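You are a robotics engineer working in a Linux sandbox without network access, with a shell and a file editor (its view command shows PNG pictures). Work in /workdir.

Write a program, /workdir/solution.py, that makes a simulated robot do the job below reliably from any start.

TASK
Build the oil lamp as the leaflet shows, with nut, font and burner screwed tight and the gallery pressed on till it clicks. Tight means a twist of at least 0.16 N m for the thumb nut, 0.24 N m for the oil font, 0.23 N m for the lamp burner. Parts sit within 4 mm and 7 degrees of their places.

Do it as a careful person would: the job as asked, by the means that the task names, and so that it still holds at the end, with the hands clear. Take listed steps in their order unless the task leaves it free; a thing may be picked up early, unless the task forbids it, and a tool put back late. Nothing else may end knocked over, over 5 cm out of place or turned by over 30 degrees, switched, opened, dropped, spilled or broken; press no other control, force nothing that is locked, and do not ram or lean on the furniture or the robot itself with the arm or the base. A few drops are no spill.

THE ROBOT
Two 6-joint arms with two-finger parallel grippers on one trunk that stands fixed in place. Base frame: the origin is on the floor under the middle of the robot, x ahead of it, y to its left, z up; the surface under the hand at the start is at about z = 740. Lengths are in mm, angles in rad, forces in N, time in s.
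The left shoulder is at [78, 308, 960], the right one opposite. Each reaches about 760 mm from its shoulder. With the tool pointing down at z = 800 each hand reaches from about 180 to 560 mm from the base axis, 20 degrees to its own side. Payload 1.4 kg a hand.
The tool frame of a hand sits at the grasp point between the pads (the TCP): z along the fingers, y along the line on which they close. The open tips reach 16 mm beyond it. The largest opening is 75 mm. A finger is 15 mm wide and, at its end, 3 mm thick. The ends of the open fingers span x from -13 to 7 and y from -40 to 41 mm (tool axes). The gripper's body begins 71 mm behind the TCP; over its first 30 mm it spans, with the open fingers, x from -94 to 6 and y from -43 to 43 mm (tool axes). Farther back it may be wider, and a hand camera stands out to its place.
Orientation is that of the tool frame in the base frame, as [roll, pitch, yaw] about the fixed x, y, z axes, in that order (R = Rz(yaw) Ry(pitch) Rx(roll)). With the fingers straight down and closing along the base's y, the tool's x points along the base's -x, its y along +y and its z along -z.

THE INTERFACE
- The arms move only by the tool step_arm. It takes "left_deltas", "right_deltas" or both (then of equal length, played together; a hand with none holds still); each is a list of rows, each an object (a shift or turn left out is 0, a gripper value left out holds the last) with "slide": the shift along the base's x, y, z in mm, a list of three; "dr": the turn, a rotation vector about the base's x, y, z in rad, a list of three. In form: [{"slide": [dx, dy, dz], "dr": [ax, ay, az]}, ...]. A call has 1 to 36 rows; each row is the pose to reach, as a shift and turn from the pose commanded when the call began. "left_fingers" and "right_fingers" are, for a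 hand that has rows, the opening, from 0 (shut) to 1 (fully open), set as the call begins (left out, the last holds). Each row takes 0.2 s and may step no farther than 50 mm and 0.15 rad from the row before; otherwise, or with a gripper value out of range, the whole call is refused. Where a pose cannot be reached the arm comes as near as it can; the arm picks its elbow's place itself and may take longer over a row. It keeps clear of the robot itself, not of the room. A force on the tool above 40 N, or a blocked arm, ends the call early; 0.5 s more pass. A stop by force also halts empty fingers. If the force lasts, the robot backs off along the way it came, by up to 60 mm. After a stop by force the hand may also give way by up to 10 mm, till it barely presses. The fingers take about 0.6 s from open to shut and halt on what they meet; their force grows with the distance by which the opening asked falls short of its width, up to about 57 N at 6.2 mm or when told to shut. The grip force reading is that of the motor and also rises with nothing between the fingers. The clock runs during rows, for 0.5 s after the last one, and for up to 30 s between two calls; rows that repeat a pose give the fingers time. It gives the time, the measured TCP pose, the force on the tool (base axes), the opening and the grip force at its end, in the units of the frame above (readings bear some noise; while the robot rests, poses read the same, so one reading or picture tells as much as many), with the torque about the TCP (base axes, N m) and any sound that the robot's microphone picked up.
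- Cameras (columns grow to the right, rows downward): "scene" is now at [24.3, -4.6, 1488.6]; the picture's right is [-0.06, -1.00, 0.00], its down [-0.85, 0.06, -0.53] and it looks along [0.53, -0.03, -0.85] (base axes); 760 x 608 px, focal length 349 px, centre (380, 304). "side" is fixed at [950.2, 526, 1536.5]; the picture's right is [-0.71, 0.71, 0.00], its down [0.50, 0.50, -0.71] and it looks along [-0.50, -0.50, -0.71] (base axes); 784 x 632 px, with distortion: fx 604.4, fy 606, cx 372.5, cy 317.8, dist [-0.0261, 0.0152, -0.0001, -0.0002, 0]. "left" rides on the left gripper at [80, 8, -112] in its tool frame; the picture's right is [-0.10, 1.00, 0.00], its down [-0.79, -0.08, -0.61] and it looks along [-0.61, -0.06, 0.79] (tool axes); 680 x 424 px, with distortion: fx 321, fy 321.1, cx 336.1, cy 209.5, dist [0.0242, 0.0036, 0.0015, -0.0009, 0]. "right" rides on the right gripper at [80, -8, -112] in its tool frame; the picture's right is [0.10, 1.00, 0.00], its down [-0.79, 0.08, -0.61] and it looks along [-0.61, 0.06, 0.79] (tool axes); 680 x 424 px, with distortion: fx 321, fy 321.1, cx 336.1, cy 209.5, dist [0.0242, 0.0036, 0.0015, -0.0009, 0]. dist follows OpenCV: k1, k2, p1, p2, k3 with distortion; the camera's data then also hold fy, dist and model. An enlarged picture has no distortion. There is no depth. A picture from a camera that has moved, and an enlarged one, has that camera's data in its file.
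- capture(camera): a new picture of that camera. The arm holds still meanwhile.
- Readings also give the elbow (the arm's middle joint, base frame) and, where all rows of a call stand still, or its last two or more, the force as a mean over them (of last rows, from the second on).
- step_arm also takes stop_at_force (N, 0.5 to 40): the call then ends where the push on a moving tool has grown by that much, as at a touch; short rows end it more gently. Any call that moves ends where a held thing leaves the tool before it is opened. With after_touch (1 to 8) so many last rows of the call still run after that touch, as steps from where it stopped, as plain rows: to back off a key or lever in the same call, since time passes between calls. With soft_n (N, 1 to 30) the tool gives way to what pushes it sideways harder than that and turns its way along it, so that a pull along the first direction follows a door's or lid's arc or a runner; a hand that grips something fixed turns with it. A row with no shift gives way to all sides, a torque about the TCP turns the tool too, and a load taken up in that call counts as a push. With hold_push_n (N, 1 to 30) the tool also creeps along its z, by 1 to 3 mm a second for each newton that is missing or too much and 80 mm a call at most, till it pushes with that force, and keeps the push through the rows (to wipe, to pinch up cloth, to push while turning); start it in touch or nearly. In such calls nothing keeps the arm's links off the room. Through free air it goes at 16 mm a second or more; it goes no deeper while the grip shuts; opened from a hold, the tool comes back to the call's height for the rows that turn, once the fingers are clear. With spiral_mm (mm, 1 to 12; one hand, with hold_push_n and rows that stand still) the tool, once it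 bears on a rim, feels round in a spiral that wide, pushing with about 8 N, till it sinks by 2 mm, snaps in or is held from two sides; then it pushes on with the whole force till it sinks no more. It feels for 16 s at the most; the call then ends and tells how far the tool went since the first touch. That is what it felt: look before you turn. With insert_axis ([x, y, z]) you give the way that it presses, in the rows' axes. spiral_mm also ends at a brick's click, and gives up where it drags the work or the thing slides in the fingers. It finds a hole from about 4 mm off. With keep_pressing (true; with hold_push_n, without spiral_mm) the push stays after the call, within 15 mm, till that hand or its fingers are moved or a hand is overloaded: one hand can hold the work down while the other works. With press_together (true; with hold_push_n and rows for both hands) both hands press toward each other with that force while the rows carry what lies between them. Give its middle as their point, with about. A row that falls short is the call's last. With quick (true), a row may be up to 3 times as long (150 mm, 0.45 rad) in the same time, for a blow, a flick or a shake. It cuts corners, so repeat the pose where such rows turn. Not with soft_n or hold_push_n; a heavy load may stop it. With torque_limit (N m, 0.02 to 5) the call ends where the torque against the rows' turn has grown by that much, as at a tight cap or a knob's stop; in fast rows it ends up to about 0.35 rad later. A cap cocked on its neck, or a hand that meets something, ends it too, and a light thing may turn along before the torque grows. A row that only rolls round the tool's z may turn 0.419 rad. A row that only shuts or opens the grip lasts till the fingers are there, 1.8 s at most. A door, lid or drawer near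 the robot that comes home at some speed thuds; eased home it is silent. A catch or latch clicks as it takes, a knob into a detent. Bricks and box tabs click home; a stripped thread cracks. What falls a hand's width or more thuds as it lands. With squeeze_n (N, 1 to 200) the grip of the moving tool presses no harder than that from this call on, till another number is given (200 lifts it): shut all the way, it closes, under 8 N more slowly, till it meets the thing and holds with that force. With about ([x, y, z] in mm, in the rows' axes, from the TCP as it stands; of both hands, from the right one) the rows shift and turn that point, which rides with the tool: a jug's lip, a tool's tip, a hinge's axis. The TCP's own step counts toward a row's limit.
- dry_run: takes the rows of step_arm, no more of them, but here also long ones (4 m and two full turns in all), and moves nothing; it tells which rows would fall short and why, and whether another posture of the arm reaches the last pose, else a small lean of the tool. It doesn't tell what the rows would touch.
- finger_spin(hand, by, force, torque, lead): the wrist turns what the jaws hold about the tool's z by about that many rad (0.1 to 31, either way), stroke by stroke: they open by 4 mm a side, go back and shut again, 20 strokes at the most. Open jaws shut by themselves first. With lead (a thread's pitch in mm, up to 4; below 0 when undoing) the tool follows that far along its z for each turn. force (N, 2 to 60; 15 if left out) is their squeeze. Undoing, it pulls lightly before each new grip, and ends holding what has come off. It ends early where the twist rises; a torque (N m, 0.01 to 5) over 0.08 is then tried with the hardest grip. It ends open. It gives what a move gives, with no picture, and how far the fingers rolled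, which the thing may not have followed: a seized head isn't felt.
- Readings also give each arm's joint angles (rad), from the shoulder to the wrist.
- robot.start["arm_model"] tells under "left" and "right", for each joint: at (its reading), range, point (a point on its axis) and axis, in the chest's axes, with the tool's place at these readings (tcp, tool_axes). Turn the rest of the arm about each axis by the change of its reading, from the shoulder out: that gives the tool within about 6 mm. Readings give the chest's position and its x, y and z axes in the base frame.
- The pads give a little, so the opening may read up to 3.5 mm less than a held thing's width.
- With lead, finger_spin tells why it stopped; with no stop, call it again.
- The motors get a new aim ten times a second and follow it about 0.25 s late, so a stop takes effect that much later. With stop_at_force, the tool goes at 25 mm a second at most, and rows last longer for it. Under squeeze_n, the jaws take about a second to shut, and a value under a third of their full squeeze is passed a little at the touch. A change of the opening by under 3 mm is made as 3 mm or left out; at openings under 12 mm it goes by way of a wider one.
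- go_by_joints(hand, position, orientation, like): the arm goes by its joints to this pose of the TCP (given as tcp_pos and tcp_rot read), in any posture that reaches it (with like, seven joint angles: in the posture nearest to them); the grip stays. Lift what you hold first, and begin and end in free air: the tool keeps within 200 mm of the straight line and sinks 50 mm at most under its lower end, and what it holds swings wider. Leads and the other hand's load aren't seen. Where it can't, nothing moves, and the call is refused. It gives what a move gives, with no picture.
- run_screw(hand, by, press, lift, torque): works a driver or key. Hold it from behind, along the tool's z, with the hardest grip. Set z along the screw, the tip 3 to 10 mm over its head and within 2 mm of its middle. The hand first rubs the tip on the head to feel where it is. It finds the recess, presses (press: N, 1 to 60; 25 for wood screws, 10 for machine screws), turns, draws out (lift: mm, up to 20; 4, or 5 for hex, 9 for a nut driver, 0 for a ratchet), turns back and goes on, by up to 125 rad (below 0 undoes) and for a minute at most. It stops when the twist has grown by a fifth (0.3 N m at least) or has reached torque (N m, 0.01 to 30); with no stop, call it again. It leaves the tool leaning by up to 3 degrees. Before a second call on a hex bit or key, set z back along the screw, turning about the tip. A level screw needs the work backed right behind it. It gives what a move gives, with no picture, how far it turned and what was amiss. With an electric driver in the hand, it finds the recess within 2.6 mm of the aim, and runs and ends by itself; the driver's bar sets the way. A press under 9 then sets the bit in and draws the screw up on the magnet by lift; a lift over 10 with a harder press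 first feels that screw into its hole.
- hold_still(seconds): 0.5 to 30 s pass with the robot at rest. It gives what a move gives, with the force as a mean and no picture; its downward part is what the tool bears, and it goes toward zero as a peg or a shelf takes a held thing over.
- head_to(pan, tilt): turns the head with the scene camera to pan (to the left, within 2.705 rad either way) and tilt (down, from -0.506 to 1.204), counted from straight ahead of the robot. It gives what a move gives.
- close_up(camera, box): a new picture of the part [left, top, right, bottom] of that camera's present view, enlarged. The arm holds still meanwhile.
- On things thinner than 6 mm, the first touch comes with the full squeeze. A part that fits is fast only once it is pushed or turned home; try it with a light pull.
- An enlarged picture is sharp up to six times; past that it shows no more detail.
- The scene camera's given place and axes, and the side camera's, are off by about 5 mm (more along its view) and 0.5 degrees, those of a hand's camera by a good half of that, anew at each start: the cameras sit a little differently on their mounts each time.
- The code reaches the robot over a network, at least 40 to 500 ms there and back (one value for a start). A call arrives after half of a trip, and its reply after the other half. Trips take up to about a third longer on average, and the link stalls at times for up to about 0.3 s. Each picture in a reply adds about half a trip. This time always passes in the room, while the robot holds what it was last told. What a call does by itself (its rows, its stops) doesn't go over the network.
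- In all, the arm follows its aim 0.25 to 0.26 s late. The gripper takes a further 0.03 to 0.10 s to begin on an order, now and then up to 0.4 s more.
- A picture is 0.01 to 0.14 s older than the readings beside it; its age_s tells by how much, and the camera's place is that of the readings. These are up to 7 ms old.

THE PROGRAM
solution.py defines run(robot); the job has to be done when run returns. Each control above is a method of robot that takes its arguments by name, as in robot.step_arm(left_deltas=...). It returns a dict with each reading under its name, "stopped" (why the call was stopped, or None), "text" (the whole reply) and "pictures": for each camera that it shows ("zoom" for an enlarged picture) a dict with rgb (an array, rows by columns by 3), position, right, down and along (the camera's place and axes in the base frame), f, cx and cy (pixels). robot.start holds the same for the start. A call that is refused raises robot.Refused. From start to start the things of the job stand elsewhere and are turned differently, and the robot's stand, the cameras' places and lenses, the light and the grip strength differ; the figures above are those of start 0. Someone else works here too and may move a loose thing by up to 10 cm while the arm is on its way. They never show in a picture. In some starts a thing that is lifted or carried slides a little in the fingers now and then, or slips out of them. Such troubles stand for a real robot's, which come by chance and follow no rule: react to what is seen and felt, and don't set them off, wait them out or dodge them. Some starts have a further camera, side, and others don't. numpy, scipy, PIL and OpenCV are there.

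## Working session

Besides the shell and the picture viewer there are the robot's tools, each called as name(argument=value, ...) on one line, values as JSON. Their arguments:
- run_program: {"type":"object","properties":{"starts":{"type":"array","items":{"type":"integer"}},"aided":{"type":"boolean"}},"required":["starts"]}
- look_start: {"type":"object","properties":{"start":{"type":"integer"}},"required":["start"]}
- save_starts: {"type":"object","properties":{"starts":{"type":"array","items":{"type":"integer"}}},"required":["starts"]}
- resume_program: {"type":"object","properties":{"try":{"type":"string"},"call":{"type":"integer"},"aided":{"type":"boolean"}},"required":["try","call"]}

Start 0 reads:
time_s: 0.0
left_tcp_pos: [284.9, 429.1, 961.4]
left_tcp_rot: [3.122, 0.0, -3.138]
left_force: [0.4, 0.7, -0.1]
left_ft_torque: [-0.01, -0.05, 0.0]
left_grip_width: 75.0
left_grasp_force: 0.0
left_joint angles: [-0.438, 0.094, 0.0, 1.799, 1.239, 1.588, -0.435]
left_elbow: [101.1, 318.9, 1223.0]
right_tcp_pos: [316.5, -236.2, 962.7]
right_tcp_rot: [3.138, 0.002, 3.141]
right_force: [-1.0, 0.1, -0.2]
right_ft_torque: [-0.01, 0.01, 0.01]
right_grip_width: 75.0
right_grasp_force: 0.0
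right_joint angles: [0.208, 0.134, 0.0, 1.752, 1.255, 1.567, 0.208]
right_elbow: [113.8, -289.0, 1222.1]
chest position: [-0.2, 0.0, 960.0]
chest axes: [[1.0, -0.0002, 0.0], [0.0002, 1.0, 0.0], [0.0, 0.0, 1.0]]
head pan, tilt: [-0.065, 1.018]
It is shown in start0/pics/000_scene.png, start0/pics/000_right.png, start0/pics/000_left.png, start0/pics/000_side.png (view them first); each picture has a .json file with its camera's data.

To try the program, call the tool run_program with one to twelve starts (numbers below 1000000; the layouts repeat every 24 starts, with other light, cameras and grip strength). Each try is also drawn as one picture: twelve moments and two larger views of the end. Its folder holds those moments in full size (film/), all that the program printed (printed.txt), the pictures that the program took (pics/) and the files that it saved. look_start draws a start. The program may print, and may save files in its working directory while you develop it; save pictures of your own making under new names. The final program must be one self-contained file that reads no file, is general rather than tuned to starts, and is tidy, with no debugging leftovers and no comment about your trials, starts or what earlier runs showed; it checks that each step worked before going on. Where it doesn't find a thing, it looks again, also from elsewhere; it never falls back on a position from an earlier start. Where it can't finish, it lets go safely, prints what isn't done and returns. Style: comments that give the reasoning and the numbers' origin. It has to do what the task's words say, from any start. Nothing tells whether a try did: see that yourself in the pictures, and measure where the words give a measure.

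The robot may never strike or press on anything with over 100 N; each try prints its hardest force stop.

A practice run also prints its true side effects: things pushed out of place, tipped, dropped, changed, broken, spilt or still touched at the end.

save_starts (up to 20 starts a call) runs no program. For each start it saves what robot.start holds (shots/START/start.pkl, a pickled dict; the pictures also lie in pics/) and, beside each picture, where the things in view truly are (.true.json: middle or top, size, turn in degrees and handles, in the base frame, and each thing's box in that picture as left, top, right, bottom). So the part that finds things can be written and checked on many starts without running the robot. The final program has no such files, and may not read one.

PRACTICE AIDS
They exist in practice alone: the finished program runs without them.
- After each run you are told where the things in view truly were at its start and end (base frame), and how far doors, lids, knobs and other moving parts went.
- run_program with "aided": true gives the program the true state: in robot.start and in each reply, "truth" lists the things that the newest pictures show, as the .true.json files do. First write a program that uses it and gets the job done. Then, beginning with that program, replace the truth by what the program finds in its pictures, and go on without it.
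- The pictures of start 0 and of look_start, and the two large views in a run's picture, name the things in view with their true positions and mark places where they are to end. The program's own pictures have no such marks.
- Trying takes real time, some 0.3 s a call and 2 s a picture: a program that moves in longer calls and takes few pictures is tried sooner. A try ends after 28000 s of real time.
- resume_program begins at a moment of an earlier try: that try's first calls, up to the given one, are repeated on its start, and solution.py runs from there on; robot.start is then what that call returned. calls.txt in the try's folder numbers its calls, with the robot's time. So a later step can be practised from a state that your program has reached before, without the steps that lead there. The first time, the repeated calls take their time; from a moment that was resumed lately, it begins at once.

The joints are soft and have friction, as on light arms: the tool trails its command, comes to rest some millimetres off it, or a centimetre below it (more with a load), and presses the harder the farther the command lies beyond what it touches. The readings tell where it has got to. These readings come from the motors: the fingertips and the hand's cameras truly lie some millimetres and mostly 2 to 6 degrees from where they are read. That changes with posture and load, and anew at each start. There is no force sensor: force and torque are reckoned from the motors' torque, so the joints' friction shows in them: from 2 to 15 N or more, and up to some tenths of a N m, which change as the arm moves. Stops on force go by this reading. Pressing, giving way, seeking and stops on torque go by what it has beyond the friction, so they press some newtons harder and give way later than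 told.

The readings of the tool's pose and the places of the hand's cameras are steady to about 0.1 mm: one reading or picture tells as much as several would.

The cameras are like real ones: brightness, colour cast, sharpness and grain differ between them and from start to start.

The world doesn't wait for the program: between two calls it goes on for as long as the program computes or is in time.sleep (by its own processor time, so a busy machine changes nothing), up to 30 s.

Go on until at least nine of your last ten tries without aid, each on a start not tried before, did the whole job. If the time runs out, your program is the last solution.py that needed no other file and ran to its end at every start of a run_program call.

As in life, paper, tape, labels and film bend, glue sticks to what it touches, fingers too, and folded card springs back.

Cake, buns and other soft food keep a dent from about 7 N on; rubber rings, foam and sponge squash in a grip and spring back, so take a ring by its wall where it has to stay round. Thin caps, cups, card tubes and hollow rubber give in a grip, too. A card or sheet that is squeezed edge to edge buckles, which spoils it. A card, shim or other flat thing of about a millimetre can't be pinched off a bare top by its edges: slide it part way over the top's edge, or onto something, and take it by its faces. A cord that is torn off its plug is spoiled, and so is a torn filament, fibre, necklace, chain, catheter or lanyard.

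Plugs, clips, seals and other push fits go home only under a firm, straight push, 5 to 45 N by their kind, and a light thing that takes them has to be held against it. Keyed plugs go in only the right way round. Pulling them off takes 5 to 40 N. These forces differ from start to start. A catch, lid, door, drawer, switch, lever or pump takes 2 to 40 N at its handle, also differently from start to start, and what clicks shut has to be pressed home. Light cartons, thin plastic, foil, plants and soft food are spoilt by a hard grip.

```bash
cd /workdir; ls -laR . | head -60; for f in start0/pics/*.json; do echo $f; cat $f; echo; done; nproc; free -g; python3 -c "import sys, cv2, scipy, numpy; print(sys.version, cv2.__version__, scipy.__version__, numpy.__version__)"; pip list 2>/dev/null
```

```text
.:
total 16
drwxr-xr-x  4 agent agent 4096 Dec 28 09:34 .
drwxr-xr-x 22 root  root  4096 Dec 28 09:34 ..
drwxr-xr-x  2 agent agent 4096 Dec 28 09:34 pics
drwxr-xr-x  3 agent agent 4096 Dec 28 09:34 start0

./pics:
total 8
drwxr-xr-x 2 agent agent 4096 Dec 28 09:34 .
drwxr-xr-x 4 agent agent 4096 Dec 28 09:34 ..

./start0:
total 12
drwxr-xr-x 3 agent agent 4096 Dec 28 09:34 .
drwxr-xr-x 4 agent agent 4096 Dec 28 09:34 ..
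drwxr-xr-x 2 agent agent 4096 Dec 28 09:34 pics

./start0/pics:
total 2200
drwxr-xr-x 2 agent agent   4096 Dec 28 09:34 .
drwxr-xr-x 3 agent agent   4096 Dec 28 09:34 ..
-rw-r--r-- 1 agent agent    274 Jan  1  1970 000_left.json
-rw-r--r-- 1 agent agent 426991 Jan  1  1970 000_left.png
-rw-r--r-- 1 agent agent    273 Jan  1  1970 000_right.json
-rw-r--r-- 1 agent agent 361126 Jan  1  1970 000_right.png
-rw-r--r-- 1 agent agent    193 Jan  1  1970 000_scene.json
-rw-r--r-- 1 agent agent 745424 Jan  1  1970 000_scene.png
-rw-r--r-- 1 agent agent    275 Jan  1  1970 000_side.json
-rw-r--r-- 1 agent agent 685982 Jan  1  1970 000_side.png
start0/pics/000_left.json
{"position": [205.4, 434.2, 1072.7], "right": [0.0956, 0.9953, 0.0193], "down": [0.788, -0.0875, 0.6094], "along": [0.6082, -0.0432, -0.7926], "f": 321.0, "cx": 336.1, "cy": 209.5, "fy": 321.1, "dist": [0.0242, 0.0036, 0.0015, -0.0009, 0], "model": "radial", "age_s": 0.041}
start0/pics/000_right.json
{"position": [236.0, -243.9, 1073.6], "right": [-0.0955, 0.9954, 0.004], "down": [0.7873, 0.073, 0.6122], "along": [0.6091, 0.0615, -0.7907], "f": 321.0, "cx": 336.1, "cy": 209.5, "fy": 321.1, "dist": [0.0242, 0.0036, 0.0015, -0.0009, 0], "model": "radial", "age_s": 0.025}
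start0/pics/000_scene.json
{"position": [24.3, -4.6, 1488.6], "right": [-0.0647, -0.9979, 0.0], "down": [-0.8486, 0.055, -0.5261], "along": [0.525, -0.0341, -0.8504], "f": 349.2, "cx": 380.0, "cy": 304.0, "age_s": 0.045}
start0/pics/000_side.json
{"position": [950.2, 526.0, 1536.5], "right": [-0.7058, 0.7084, 0.0], "down": [0.5003, 0.4984, -0.708], "along": [-0.5016, -0.4997, -0.7062], "f": 604.4, "cx": 372.5, "cy": 317.8, "fy": 606.0, "dist": [-0.0261, 0.0152, -0.0001, -0.0002, 0], "model": "radial", "age_s": 0.041}
2
               total        used        free      shared  buff/cache   available
Mem:               3           0           3           0           0           3
Swap:              0           0           0
3.13.15 (main, Aug  5 2026, 12:25:43) [GCC 15.3.0] 4.12.0 1.16.1 2.3.5
```

View /workdir/start0/pics/000_scene.png

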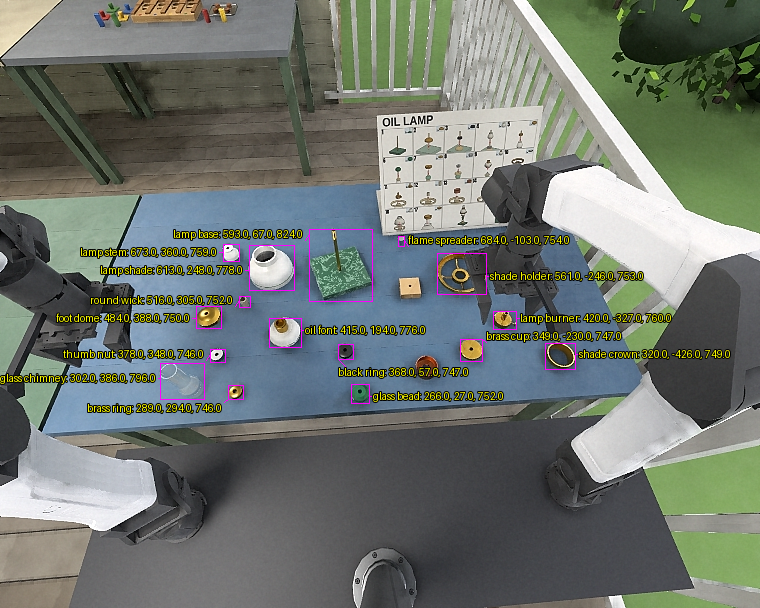

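View /workdir/start0/pics/000_right.png

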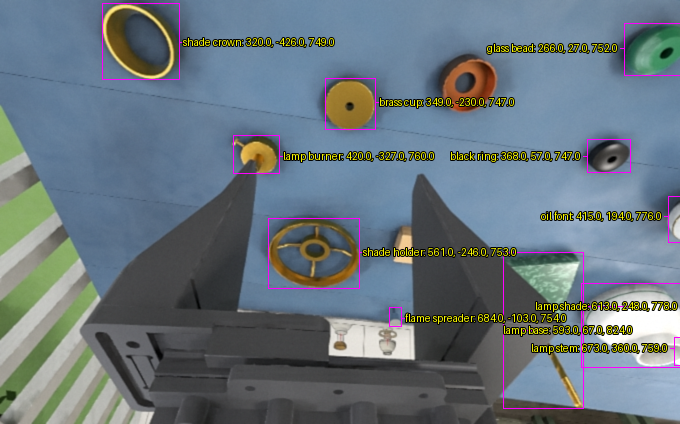

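View /workdir/start0/pics/000_left.png

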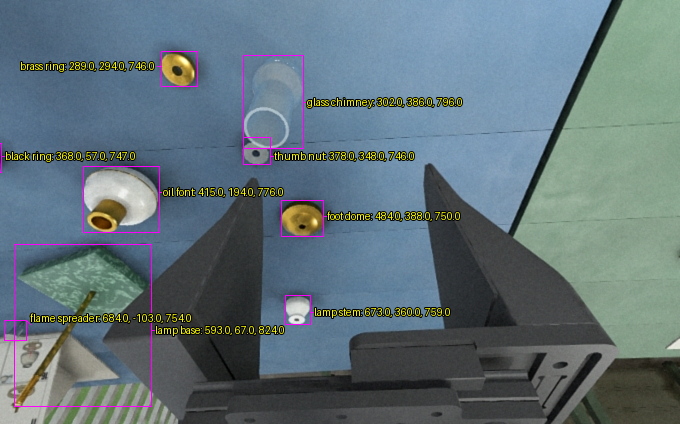

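View /workdir/start0/pics/000_side.png

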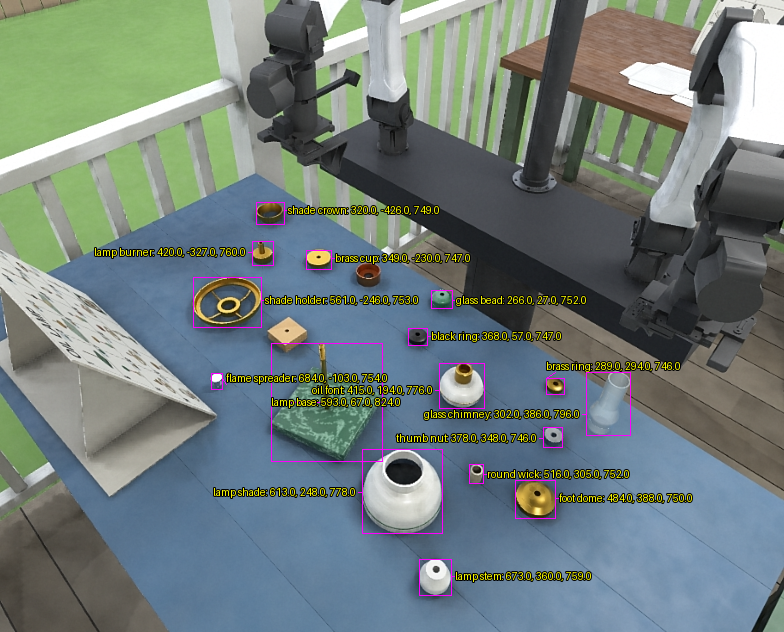

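save_starts(starts=[0,1,2,3,4,5,6,7,8,9,10,11])

```text
shots/0: start.pkl, pics/000_scene.true.json, pics/000_right.true.json, pics/000_left.true.json, pics/000_side.true.json
shots/1: start.pkl, pics/000_scene.true.json, pics/000_right.true.json, pics/000_left.true.json, pics/000_side.true.json
shots/2: start.pkl, pics/000_scene.true.json, pics/000_right.true.json, pics/000_left.true.json, pics/000_side.true.json
shots/3: start.pkl, pics/000_scene.true.json, pics/000_right.true.json, pics/000_left.true.json, pics/000_side.true.json
shots/4: start.pkl, pics/000_scene.true.json, pics/000_right.true.json, pics/000_left.true.json, pics/000_side.true.json
shots/5: start.pkl, pics/000_scene.true.json, pics/000_right.true.json, pics/000_left.true.json, pics/000_side.true.json
shots/6: start.pkl, pics/000_scene.true.json, pics/000_right.true.json, pics/000_left.true.json, pics/000_side.true.json
shots/7: start.pkl, pics/000_scene.true.json, pics/000_right.true.json, pics/000_left.true.json, pics/000_side.true.json
shots/8: start.pkl, pics/000_scene.true.json, pics/000_right.true.json, pics/000_left.true.json, pics/000_side.true.json
shots/9: start.pkl, pics/000_scene.true.json, pics/000_right.true.json, pics/000_left.true.json, pics/000_side.true.json
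shots/10: start.pkl, pics/000_scene.true.json, pics/000_right.true.json, pics/000_left.true.json, pics/000_side.true.json
shots/11: start.pkl, pics/000_scene.true.json, pics/000_right.true.json, pics/000_left.true.json, pics/000_side.true.json
```

```bash
cd /workdir; cat > solution.py <<'EOF'
import pickle, numpy as np
def run(robot):
    s = robot.start
    print({k:(v if k not in('pictures',) else list(v)) for k,v in s.items()})
    print([x for x in dir(robot)])
    r = robot.step_arm(right_deltas=[{"slide":[-10*i,-25*i,0]} for i in range(1,9)])
    print(r['text'])
    print({k:(v if k not in('pictures',) else list(v)) for k,v in r.items()})
    r = robot.capture(camera='scene')
    print(r['text'])
    r = robot.close_up(camera='scene', box=[370,100,550,244])
    print(r['text'])
    print({k:(v if k!='rgb' else v.shape) for k,v in r['pictures']['zoom'].items()})
    for box in ([375,120,465,192],[455,110,545,182],[375,170,465,242],[455,165,545,237]):
        robot.close_up(camera='scene', box=box)
EOF
```

```text
(no output)
```

run_program(starts=[0], aided=true)

```text
start 0: the program ran to its end; ended at 4 s after 7 calls; force stops 0; side effects: none; picture: runs/002_start0/film.png
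truly, at the start (base frame, mm): lamp base middle [593.0, 67.0, 824.0], turned -72.0 degrees; foot dome middle [484.0, 388.0, 750.0], turned -5.0 degrees; black ring middle [368.0, 57.0, 747.0], turned 159.0 degrees; lamp stem middle [673.0, 360.0, 759.0], turned -79.0 degrees; brass ring middle [289.0, 294.0, 746.0], turned 173.0 degrees; glass bead middle [266.0, 27.0, 752.0], turned 69.0 degrees; brass cup middle [349.0, -230.0, 747.0], turned -121.0 degrees; shade holder middle [561.0, -246.0, 753.0], turned 46.0 degrees; round wick middle [516.0, 305.0, 752.0], turned -45.0 degrees; flame spreader middle [684.0, -103.0, 754.0], turned 172.0 degrees; glass chimney middle [302.0, 386.0, 796.0], turned -102.0 degrees; lamp shade middle [613.0, 248.0, 778.0], turned 103.0 degrees; shade crown middle [320.0, -426.0, 749.0], turned 124.0 degrees; thumb nut middle [378.0, 348.0, 746.0], turned 137.0 degrees; oil font middle [415.0, 194.0, 776.0], turned -20.0 degrees; lamp burner middle [420.0, -327.0, 760.0], turned -121.0 degrees
truly, at the end (base frame, mm): lamp base middle [593.0, 67.0, 824.0], turned -72.0 degrees; foot dome middle [484.0, 388.0, 750.0], turned -5.0 degrees; black ring middle [368.0, 57.0, 747.0], turned 159.0 degrees; lamp stem middle [673.0, 360.0, 759.0], turned -79.0 degrees; brass ring middle [289.0, 294.0, 746.0], turned 173.0 degrees; glass bead middle [266.0, 27.0, 752.0], turned 69.0 degrees; brass cup middle [349.0, -230.0, 747.0], turned -121.0 degrees; shade holder middle [561.0, -246.0, 753.0], turned 46.0 degrees; round wick middle [516.0, 305.0, 752.0], turned -45.0 degrees; flame spreader middle [684.0, -103.0, 754.0], turned 172.0 degrees; glass chimney middle [302.0, 386.0, 796.0], turned -102.0 degrees; lamp shade middle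 [613.0, 248.0, 778.0], turned 103.0 degrees; shade crown middle [320.0, -426.0, 749.0], turned 124.0 degrees; thumb nut middle [378.0, 348.0, 746.0], turned 137.0 degrees; oil font middle [415.0, 194.0, 776.0], turned -20.0 degrees; lamp burner middle [420.0, -327.0, 760.0], turned -121.0 degrees
8.0], 'yaw': -72.0, 'tilt': 0, 'foot_top_z': [740.0, 908.0]}, {'name': 'foot dome', 'centre': [484.0, 388.0, 750.0], 'size': [56.0, 53.0, 20.0], 'yaw': -5.0, 'tilt': 0, 'foot_top_z': [740.0, 760.0]}, {'name': 'black ring', 'centre': [368.0, 57.0, 747.0], 'size': [34.0, 32.0, 14.0], 'yaw': 159.0, 'tilt': 0, 'foot_top_z': [740.0, 754.0]}, {'name': 'lamp stem', 'centre': [673.0, 360.0, 759.0], 'size': [40.0, 38.0, 38.0], 'yaw': -79.0, 'tilt': 0, 'foot_top_z': [740.0, 778.0]}, {'name': 'brass ring', 'centre': [289.0, 294.0, 746.0], 'size': [28.0, 27.0, 12.0], 'yaw': 173.0, 'tilt': 0, 'foot_top_z': [740.0, 752.0]}, {'name': 'glass bead', 'centre': [266.0, 27.0, 752.0], 'size': [38.0, 36.0, 24.0], 'yaw': 69.0, 'tilt': 0, 'foot_top_z': [740.0, 764.0]}, {'name': 'brass cup', 'centre': [349.0, -230.0, 747.0], 'size': [50.0, 48.0, 15.0], 'yaw': -121.0, 'tilt': 0, 'foot_top_z': [740.0, 755.0]}, {'name': 'shade holder', 'centre': [561.0, -246.0, 753.0], 'size': [126.0, 126.0, 26.0], 'yaw': 46.0, 'tilt': 0, 'foot_top_z': [740.0, 766.0]}, {'name': 'round wick', 'centre': [516.0, 305.0, 752.0], 'size': [18.0, 17.0, 24.0], 'yaw': -45.0, 'tilt': 0, 'foot_top_z': [740.0, 764.0]}, {'name': 'flame spreader', 'centre': [684.0, -103.0, 754.0], 'size': [18.0, 18.0, 28.0], 'yaw': 172.0, 'tilt': 0, 'foot_top_z': [740.0, 768.0]}, {'name': 'glass chimney', 'centre': [302.0, 386.0, 796.0], 'size': [46.0, 46.0, 112.0], 'yaw': -102.0, 'tilt': 0, 'foot_top_z': [740.0, 852.0]}, {'name': 'lamp shade', 'centre':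 [613.0, 248.0, 778.0], 'size': [114.0, 114.0, 76.0], 'yaw': 103.0, 'tilt': 0, 'foot_top_z': [740.0, 816.0]}, {'name': 'shade crown', 'centre': [320.0, -426.0, 749.0], 'size': [59.0, 58.0, 19.0], 'yaw': 124.0, 'tilt': 0, 'foot_top_z': [740.0, 759.0]}, {'name': 'thumb nut', 'centre': [378.0, 348.0, 746.0], 'size': [28.0, 27.0, 12.0], 'yaw': 137.0, 'tilt': 0, 'foot_top_z': [740.0, 752.0]}, {'name': 'oil font', 'centre': [415.0, 194.0, 776.0], 'size': [72.0, 72.0, 72.0], 'yaw': -20.0, 'tilt': 0, 'foot_top_z': [740.0, 812.0]}, {'name': 'lamp burner', 'centre': [420.0, -327.0, 760.0], 'size': [51.0, 40.0, 41.0], 'yaw': -121.0, 'tilt': 0, 'foot_top_z': [740.0, 781.0]}], 'pictures': []}
taken
4.22 times; it has an f, cx and cy of its own
{'position': array([  24.3,   -4.6, 1488.6]), 'right': array([-0.0645, -0.9979,  0.    ]), 'down': array([-0.8486,  0.0549, -0.5261]), 'along': array([ 0.525 , -0.034 , -0.8504]), 'f': 1474.5, 'cx': 42.2, 'cy': 861.3, 'age_s': 0.021, 'rgb': (608, 760, 3)}
```

```bash
cd /workdir; ls -R runs/002_start0; cat runs/002_start0/printed.txt | cut -c1-3500; cat runs/002_start0/calls.txt; cat shots/0/pics/000_scene.true.json
```

```text
runs/002_start0:
calls.txt
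film
film.png
pics
printed.txt
solution.py

runs/002_start0/film:
00_0s.png
01_0s.png
02_0s.png
03_2s.png
04_2s.png
05_2s.png
06_2s.png
07_2s.png
08_2s.png
09_4s.png
10_4s.png
11_4s.png

runs/002_start0/pics:
000_left.json
000_left.png
000_right.json
000_right.png
000_scene.json
000_scene.png
000_side.json
000_side.png
002_scene.json
002_scene.png
003_zoom.json
003_zoom.png
004_zoom.json
004_zoom.png
005_zoom.json
005_zoom.png
006_zoom.json
006_zoom.png
007_zoom.json
007_zoom.png
{'stopped': None, 'text': 'time_s: 0.0\nleft_tcp_pos: [284.9, 429.1, 961.4]\nleft_tcp_rot: [3.122, 0.0, -3.138]\nleft_force: [0.4, 0.7, -0.1]\nleft_ft_torque: [-0.01, -0.05, 0.0]\nleft_grip_width: 75.0\nleft_grasp_force: 0.0\nleft_joint angles: [-0.438, 0.094, 0.0, 1.799, 1.239, 1.588, -0.435]\nleft_elbow: [101.1, 318.9, 1223.0]\nright_tcp_pos: [316.5, -236.2, 962.7]\nright_tcp_rot: [3.138, 0.002, 3.141]\nright_force: [-1.0, 0.1, -0.2]\nright_ft_torque: [-0.01, 0.01, 0.01]\nright_grip_width: 75.0\nright_grasp_force: 0.0\nright_joint angles: [0.208, 0.134, 0.0, 1.752, 1.255, 1.567, 0.208]\nright_elbow: [113.8, -289.0, 1222.1]\nchest position: [-0.2, 0.0, 960.0]\nchest axes: [[1.0, -0.0002, 0.0], [0.0002, 1.0, 0.0], [0.0, 0.0, 1.0]]\nhead pan, tilt: [-0.065, 1.018]', 'time_s': 0.0, 'left_tcp_pos': [284.9, 429.1, 961.4], 'left_tcp_rot': [3.122, 0.0, -3.138], 'left_force': [0.4, 0.7, -0.1], 'left_ft_torque': [-0.01, -0.05, 0.0], 'left_grip_width': 75.0, 'left_grasp_force': 0.0, 'left_joint angles': [-0.438, 0.094, 0.0, 1.799, 1.239, 1.588, -0.435], 'left_elbow': [101.1, 318.9, 1223.0], 'right_tcp_pos': [316.5, -236.2, 962.7], 'right_tcp_rot': [3.138, 0.002, 3.141], 'right_force': [-1.0, 0.1, -0.2], 'right_ft_torque': [-0.01, 0.01, 0.01], 'right_grip_width': 75.0, 'right_grasp_force': 0.0, 'right_joint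 angles': [0.208, 0.134, 0.0, 1.752, 1.255, 1.567, 0.208], 'right_elbow': [113.8, -289.0, 1222.1], 'chest position': [-0.2, 0.0, 960.0], 'chest axes': [[1.0, -0.0002, 0.0], [0.0002, 1.0, 0.0], [0.0, 0.0, 1.0]], 'head pan, tilt': [-0.065, 1.018], 'truth': [{'name': 'lamp base', 'centre': [593.0, 67.0, 824.0], 'size': [130.0, 130.0, 168.0], 'yaw': -72.0, 'tilt': 0, 'foot_top_z': [740.0, 908.0]}, {'name': 'foot dome', 'centre': [484.0, 388.0, 750.0], 'size': [56.0, 53.0, 20.0], 'yaw': -5.0, 'tilt': 0, 'foot_top_z': [740.0, 760.0]}, {'name': 'black ring', 'centre': [368.0, 57.0, 747.0], 'size': [34.0, 32.0, 14.0], 'yaw': 159.0, 'tilt': 0, 'foot_top_z': [740.0, 754.0]}, {'name': 'lamp stem', 'centre': [673.0, 360.0, 759.0], 'size': [40.0, 38.0, 38.0], 'yaw': -79.0, 'tilt': 0, 'foot_top_z': [740.0, 778.0]}, {'name': 'brass ring', 'centre': [289.0, 294.0, 746.0], 'size': [28.0, 27.0, 12.0], 'yaw': 173.0, 'tilt': 0, 'foot_top_z': [740.0, 752.0]}, {'name': 'glass bead', 'centre': [266.0, 27.0, 752.0], 'size': [38.0, 36.0, 24.0], 'yaw': 69.0, 'tilt': 0, 'foot_top_z': [740.0, 764.0]}, {'name': 'brass cup', 'centre': [349.0, -230.0, 747.0], 'size': [50.0, 48.0, 15.0], 'yaw': -121.0, 'tilt': 0, 'foot_top_z': [740.0, 755.0]}, {'name': 'shade holder', 'centre': [561.0, -246.0, 753.0], 'size': [126.0, 126.0, 26.0], 'yaw': 46.0, 'tilt': 0, 'foot_top_z': [740.0, 766.0]}, {'name': 'round wick', 'centre': [516.0, 305.0, 752.0], 'size': [18.0, 17.0, 24.0], 'yaw': -45.0, 'tilt': 0, 'foot_top_z': [740.0, 764.0]}, {'name': 'flame spreader', 'centre': [684.0, -103.0, 754.0], 'size': [18.0, 18.0, 28.0], 'yaw': 172.0, 'tilt': 0, 'foot_top_z': [740.0, 768.0]}, {'name': 'glass chimney', 'centre': [302.0, 386.0, 796.0], 'size': [46.0, 46.0, 112.0], 'yaw': -102.0, 'tilt': 0, 'foot_top_z': [740.0, 852.0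]}, {'name': 'lamp shade', 'centre': [613.0, 248.0, 778.0], 'size': [114.0, 114.0, 76.0], 'yaw': 103.0, 'tilt': 0, 'foot_top_z': [740.0, 816.0]}, {'name': 'shade crown', 'centre': [320.0, -426.0, 749.0], 'size': [59.0, 58.0, 19.0], 'yaw': 124.0, 'tilt': 0, 'foot_top_z': [740.0, 759.0]}, {'name': 'thumb nut', 'centre': [378.0, 348.0, 746.0], 'size': [28.0, 27.0, 12.0], 'yaw': 13
['Refused', '__class__', '__delattr__', '__dict__', '__dir__', '__doc__', '__eq__', '__firstlineno__', '__format__', '__ge__', '__getattr__', '__getattribute__', '__getstate__', '__gt__', '__hash__', '__init__', '__init_subclass__', '__le__', '__lt__', '__module__', '__ne__', '__new__', '__reduce__', '__reduce_ex__', '__repr__', '__setattr__', '__sizeof__', '__static_attributes__', '__str__', '__subclasshook__', '__weakref__', '_answer', '_n', 'start']
time_s: 2.2
left_tcp_pos: [284.8, 429.1, 961.4]
left_tcp_rot: [3.122, 0.0, -3.138]
left_force: [0.5, 0.4, 0.5]
left_ft_torque: [0.03, -0.02, 0.03]
left_grip_width: 75.0
left_grasp_force: 0.1
left_joint angles: [-0.438, 0.094, 0.0, 1.799, 1.239, 1.588, -0.435]
left_elbow: [101.1, 318.9, 1223.0]
right_tcp_pos: [235.6, -435.9, 962.3]
right_tcp_rot: [-3.14, -0.002, 3.138]
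right_force: [-3.1, 2.4, -1.9]
right_ft_torque: [-0.07, 0.03, -0.07]
right_grip_width: 75.0
right_grasp_force: 0.1
right_joint angles: [-0.552, -0.049, 0.0, 1.944, 1.246, 1.574, -0.55]
right_elbow: [66.1, -303.8, 1224.1]
right joints allow a turn about the tool's z of: [2.793, -1.571]
chest position: [-0.2, 0.0, 960.0]
chest axes: [[1.0, 0.0, 0.0], [0.0, 1.0, 0.0], [0.0, 0.0, 1.0]]
head pan, tilt: [-0.065, 1.018]
{'stopped': None, 'text': "time_s: 2.2\nleft_tcp_pos: [284.8, 429.1, 961.4]\nleft_tcp_rot: [3.122, 0.0, -3.138]\nleft_force: [0.5, 0.4, 0.5]\nleft_ft_torque: [0.03, -0.02, 0.03]\nleft_grip_width: 75.0\nleft_grasp_force: 0.1\nleft_joint angles: [-0.438, 0.094, 0.0, 1.799, 1.239, 1.588, -0.435]\nleft_elbow: [101.1, 318.9, 1223.0]\nright_tcp_pos: [235.6, -435.9, 962.3]\nright_tcp_rot: [-3.14, -0.002, 3.138]\nright_force: [-3.1, 2.4, -1.9]\nright_ft_torque: [-0.07, 0.03, -0.07]\nright_grip_width: 75.0\nright_grasp_force: 0.1\nright_joint angles: [-0.552, -0.049, 0.0, 1.944, 1.246, 1.574, -0.55]\nright_elbow: [66.1, -303.8, 1224.1]\nright joints allow a turn about the tool's z of: [2.793, -1.571]\nchest position: [-0.2, 0.0, 960.0]\nchest axes: [[1.0, 0.0, 0.0], [0.0, 1.0, 0.0], [0.0, 0.0, 1.0]]\nhead pan, tilt: [-0.065, 1.018]", 'time_s': 2.2, 'left_tcp_pos': [284.8, 429.1, 961.4], 'left_tcp_rot': [3.122, 0.0, -3.138], 'left_force': [0.5, 0.4, 0.5], 'left_ft_torque': [0.03, -0.02, 0.03], 'left_grip_width': 75.0, 'left_grasp_force': 0.1, 'left_joint angles': [-0.438, 0.094, 0.0, 1.799, 1.239, 1.588, -0.435], 'left_elbow': [101.1, 318.9, 1223.0], 'right_tcp_pos': [235.6, -435.9, 962.3], 'right_tcp_rot': [-3.14, -0.002, 3.138], 'right_force': [-3.1, 2.4, -1.9], 'right_ft_torque': [-0.07, 0.03, -0.07], 'right_grip_width': 75.0, 'right_grasp_force': 0.1, 'right_joint angles':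 [-0.552, -0.049, 0.0, 1.944, 1.246, 1.574, -0.55], 'right_elbow': [66.1, -303.8, 1224.1], "right joints allow a turn about the tool's z of": [2.793, -1.571], 'chest position': [-0.2, 0.0, 960.0], 'chest axes': [[1.0, 0.0, 0.0], [0.0, 1.0, 0.0], [0.0, 0.0, 1.0]], 'head pan, tilt': [-0.065, 1.018], 'truth': [{'name': 'lamp base', 'centre': [593.0, 67.0, 824.0], 'size': [130.0, 130.0, 168.0], 'yaw': -72.0, 'tilt': 0, 'foot_top_z': [740.0, 908.0]}, {'name': 'foot dome', 'centre': [484.0, 388.0, 750.0], 'size': [56.0, 53.0, 20.0], 'yaw': -5.0, 'tilt': 0, 'foot_top_z': [740.0, 760.0]}, {'name': 'black ring', 'centre': [368.0, 57.0, 747.0], 'size': [34.0, 32.0, 14.0], 'yaw': 159.0, 'tilt': 0, 'foot_top_z': [740.0, 754.0]}, {'name': 'lamp stem', 'centre': [673.0, 360.0, 759.0], 'size': [40.0, 38.0, 38.0], 'yaw': -79.0, 'tilt': 0, 'foot_top_z': [740.0, 778.0]}, {'name': 'brass ring', 'centre': [289.0, 294.0, 746.0], 'size': [28.0, 27.0, 12.0], 'yaw': 173.0, 'tilt': 0, 'foot_top_z': [740.0, 752.0]}, {'name': 'glass bead', 'centre': [266.0, 27.0, 752.0], 'size': [38.0, 36.0, 24.0], 'yaw': 69.0, 'tilt': 0, 'foot_top_z': [740.0, 764.0]}, {'name': 'brass cup', 'centre': [349.0, -230.0, 747.0], 'size': [50.0, 48.0, 15.0], 'yaw': -121.0, 'tilt': 0, 'foot_top_z': [740.0, 755.0]}, {'name': 'shade holder', 'centre': [561.0, -246.0, 753.0], 'size': [126.0, 126.0, 26.0], 'yaw': 46.0, 'tilt': 0, 'foot_top_z': [740.0, 766.0]}, {'name': 'round wick', 'centre': [516.0, 305.0, 752.0], 'size': [18.0, 17.0, 24.0], 'yaw': -45.0, 'tilt': 0, 'foot_top_z': [740.0, 764.0]}, {'name': 'flame spreader', 'centre': [684.0, -103.0, 754.0], 'size': [18.0, 18.0, 28.0], 'yaw': 172.0, 'tilt': 0, 'foot_top_z': [740.0, 768.0]}, {'name': 'glass chimney', 'centre': [302.0, 386.0, 796.0], 'size': [46.0, 46.0, 112.0],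 'yaw': -102.0, 'tilt': 0, 'foot_top_z': [740.0, 852.0]}, {'name': 'lamp shade', 'centre': [613.0, 248.0, 778.0], 'size': [114.0, 114.0, 76.0], 'yaw': 103.0, 'tilt': 0, 'foot_top_z': [740.0, 816.0]}, {'name': 'shade crown', 'centre': [320.0, -426.0, 749.0], 'size': [59.0, 58.0, 19.0], 'yaw': 124.0, 'tilt': 0,
taken
4.22 times; it has an f, cx and cy of its own
{'position': array([  24.3,   -4.6, 1488.6]), 'right': array([-0.0645, -0.9979,  0.    ]), 'down': array([-0.8486,  0.0549, -0.5261]), 'along': array([ 0.525 , -0.034 , -0.8504]), 'f': 1474.5, 'cx': 42.2, 'cy': 861.3, 'age_s': 0.021, 'rgb': (608, 760, 3)}
1 2.2 s step_arm
2 2.4 s capture
3 2.7 s close_up
4 2.9 s close_up
5 3.2 s close_up
6 3.5 s close_up
7 3.7 s close_up
{"time_s": 0.0, "things": [{"name": "lamp base", "centre": [593.0, 67.0, 824.0], "size": [130.0, 130.0, 168.0], "yaw": -72.0, "tilt": 0, "foot_top_z": [740.0, 908.0], "box": [309, 229, 372, 301]}, {"name": "foot dome", "centre": [484.0, 388.0, 750.0], "size": [56.0, 53.0, 20.0], "yaw": -5.0, "tilt": 0, "foot_top_z": [740.0, 760.0], "box": [196, 306, 221, 328]}, {"name": "black ring", "centre": [368.0, 57.0, 747.0], "size": [34.0, 32.0, 14.0], "yaw": 159.0, "tilt": 0, "foot_top_z": [740.0, 754.0], "box": [338, 344, 353, 359]}, {"name": "lamp stem", "centre": [673.0, 360.0, 759.0], "size": [40.0, 38.0, 38.0], "yaw": -79.0, "tilt": 0, "foot_top_z": [740.0, 778.0], "box": [223, 244, 239, 261]}, {"name": "brass ring", "centre": [289.0, 294.0, 746.0], "size": [28.0, 27.0, 12.0], "yaw": 173.0, "tilt": 0, "foot_top_z": [740.0, 752.0], "box": [228, 385, 243, 399]}, {"name": "glass bead", "centre": [266.0, 27.0, 752.0], "size": [38.0, 36.0, 24.0], "yaw": 69.0, "tilt": 0, "foot_top_z": [740.0, 764.0], "box": [351, 384, 369, 403]}, {"name": "brass cup", "centre":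 [349.0, -230.0, 747.0], "size": [50.0, 48.0, 15.0], "yaw": -121.0, "tilt": 0, "foot_top_z": [740.0, 755.0], "box": [460, 339, 482, 361]}, {"name": "shade holder", "centre": [561.0, -246.0, 753.0], "size": [126.0, 126.0, 26.0], "yaw": 46.0, "tilt": 0, "foot_top_z": [740.0, 766.0], "box": [437, 253, 486, 294]}, {"name": "round wick", "centre": [516.0, 305.0, 752.0], "size": [18.0, 17.0, 24.0], "yaw": -45.0, "tilt": 0, "foot_top_z": [740.0, 764.0], "box": [239, 296, 250, 307]}, {"name": "flame spreader", "centre": [684.0, -103.0, 754.0], "size": [18.0, 18.0, 28.0], "yaw": 172.0, "tilt": 0, "foot_top_z": [740.0, 768.0], "box": [398, 236, 404, 246]}, {"name": "glass chimney", "centre": [302.0, 386.0, 796.0], "size": [46.0, 46.0, 112.0], "yaw": -102.0, "tilt": 0, "foot_top_z": [740.0, 852.0], "box": [160, 363, 204, 399]}, {"name": "lamp shade", "centre": [613.0, 248.0, 778.0], "size": [114.0, 114.0, 76.0], "yaw": 103.0, "tilt": 0, "foot_top_z": [740.0, 816.0], "box": [249, 245, 294, 290]}, {"name": "shade crown", "centre": [320.0, -426.0, 749.0], "size": [59.0, 58.0, 19.0], "yaw": 124.0, "tilt": 0, "foot_top_z": [740.0, 759.0], "box": [545, 343, 575, 369]}, {"name": "thumb nut", "centre": [378.0, 348.0, 746.0], "size": [28.0, 27.0, 12.0], "yaw": 137.0, "tilt": 0, "foot_top_z": [740.0, 752.0], "box": [210, 349, 225, 362]}, {"name": "oil font", "centre": [415.0, 194.0, 776.0], "size": [72.0, 72.0, 72.0], "yaw": -20.0, "tilt": 0, "foot_top_z": [740.0, 812.0], "box": [269, 318, 301, 347]}, {"name": "lamp burner", "centre": [420.0, -327.0, 760.0], "size": [51.0, 40.0, 41.0], "yaw": -121.0, "tilt": 0, "foot_top_z": [740.0, 781.0], "box": [493, 311, 516, 329]}]}
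```

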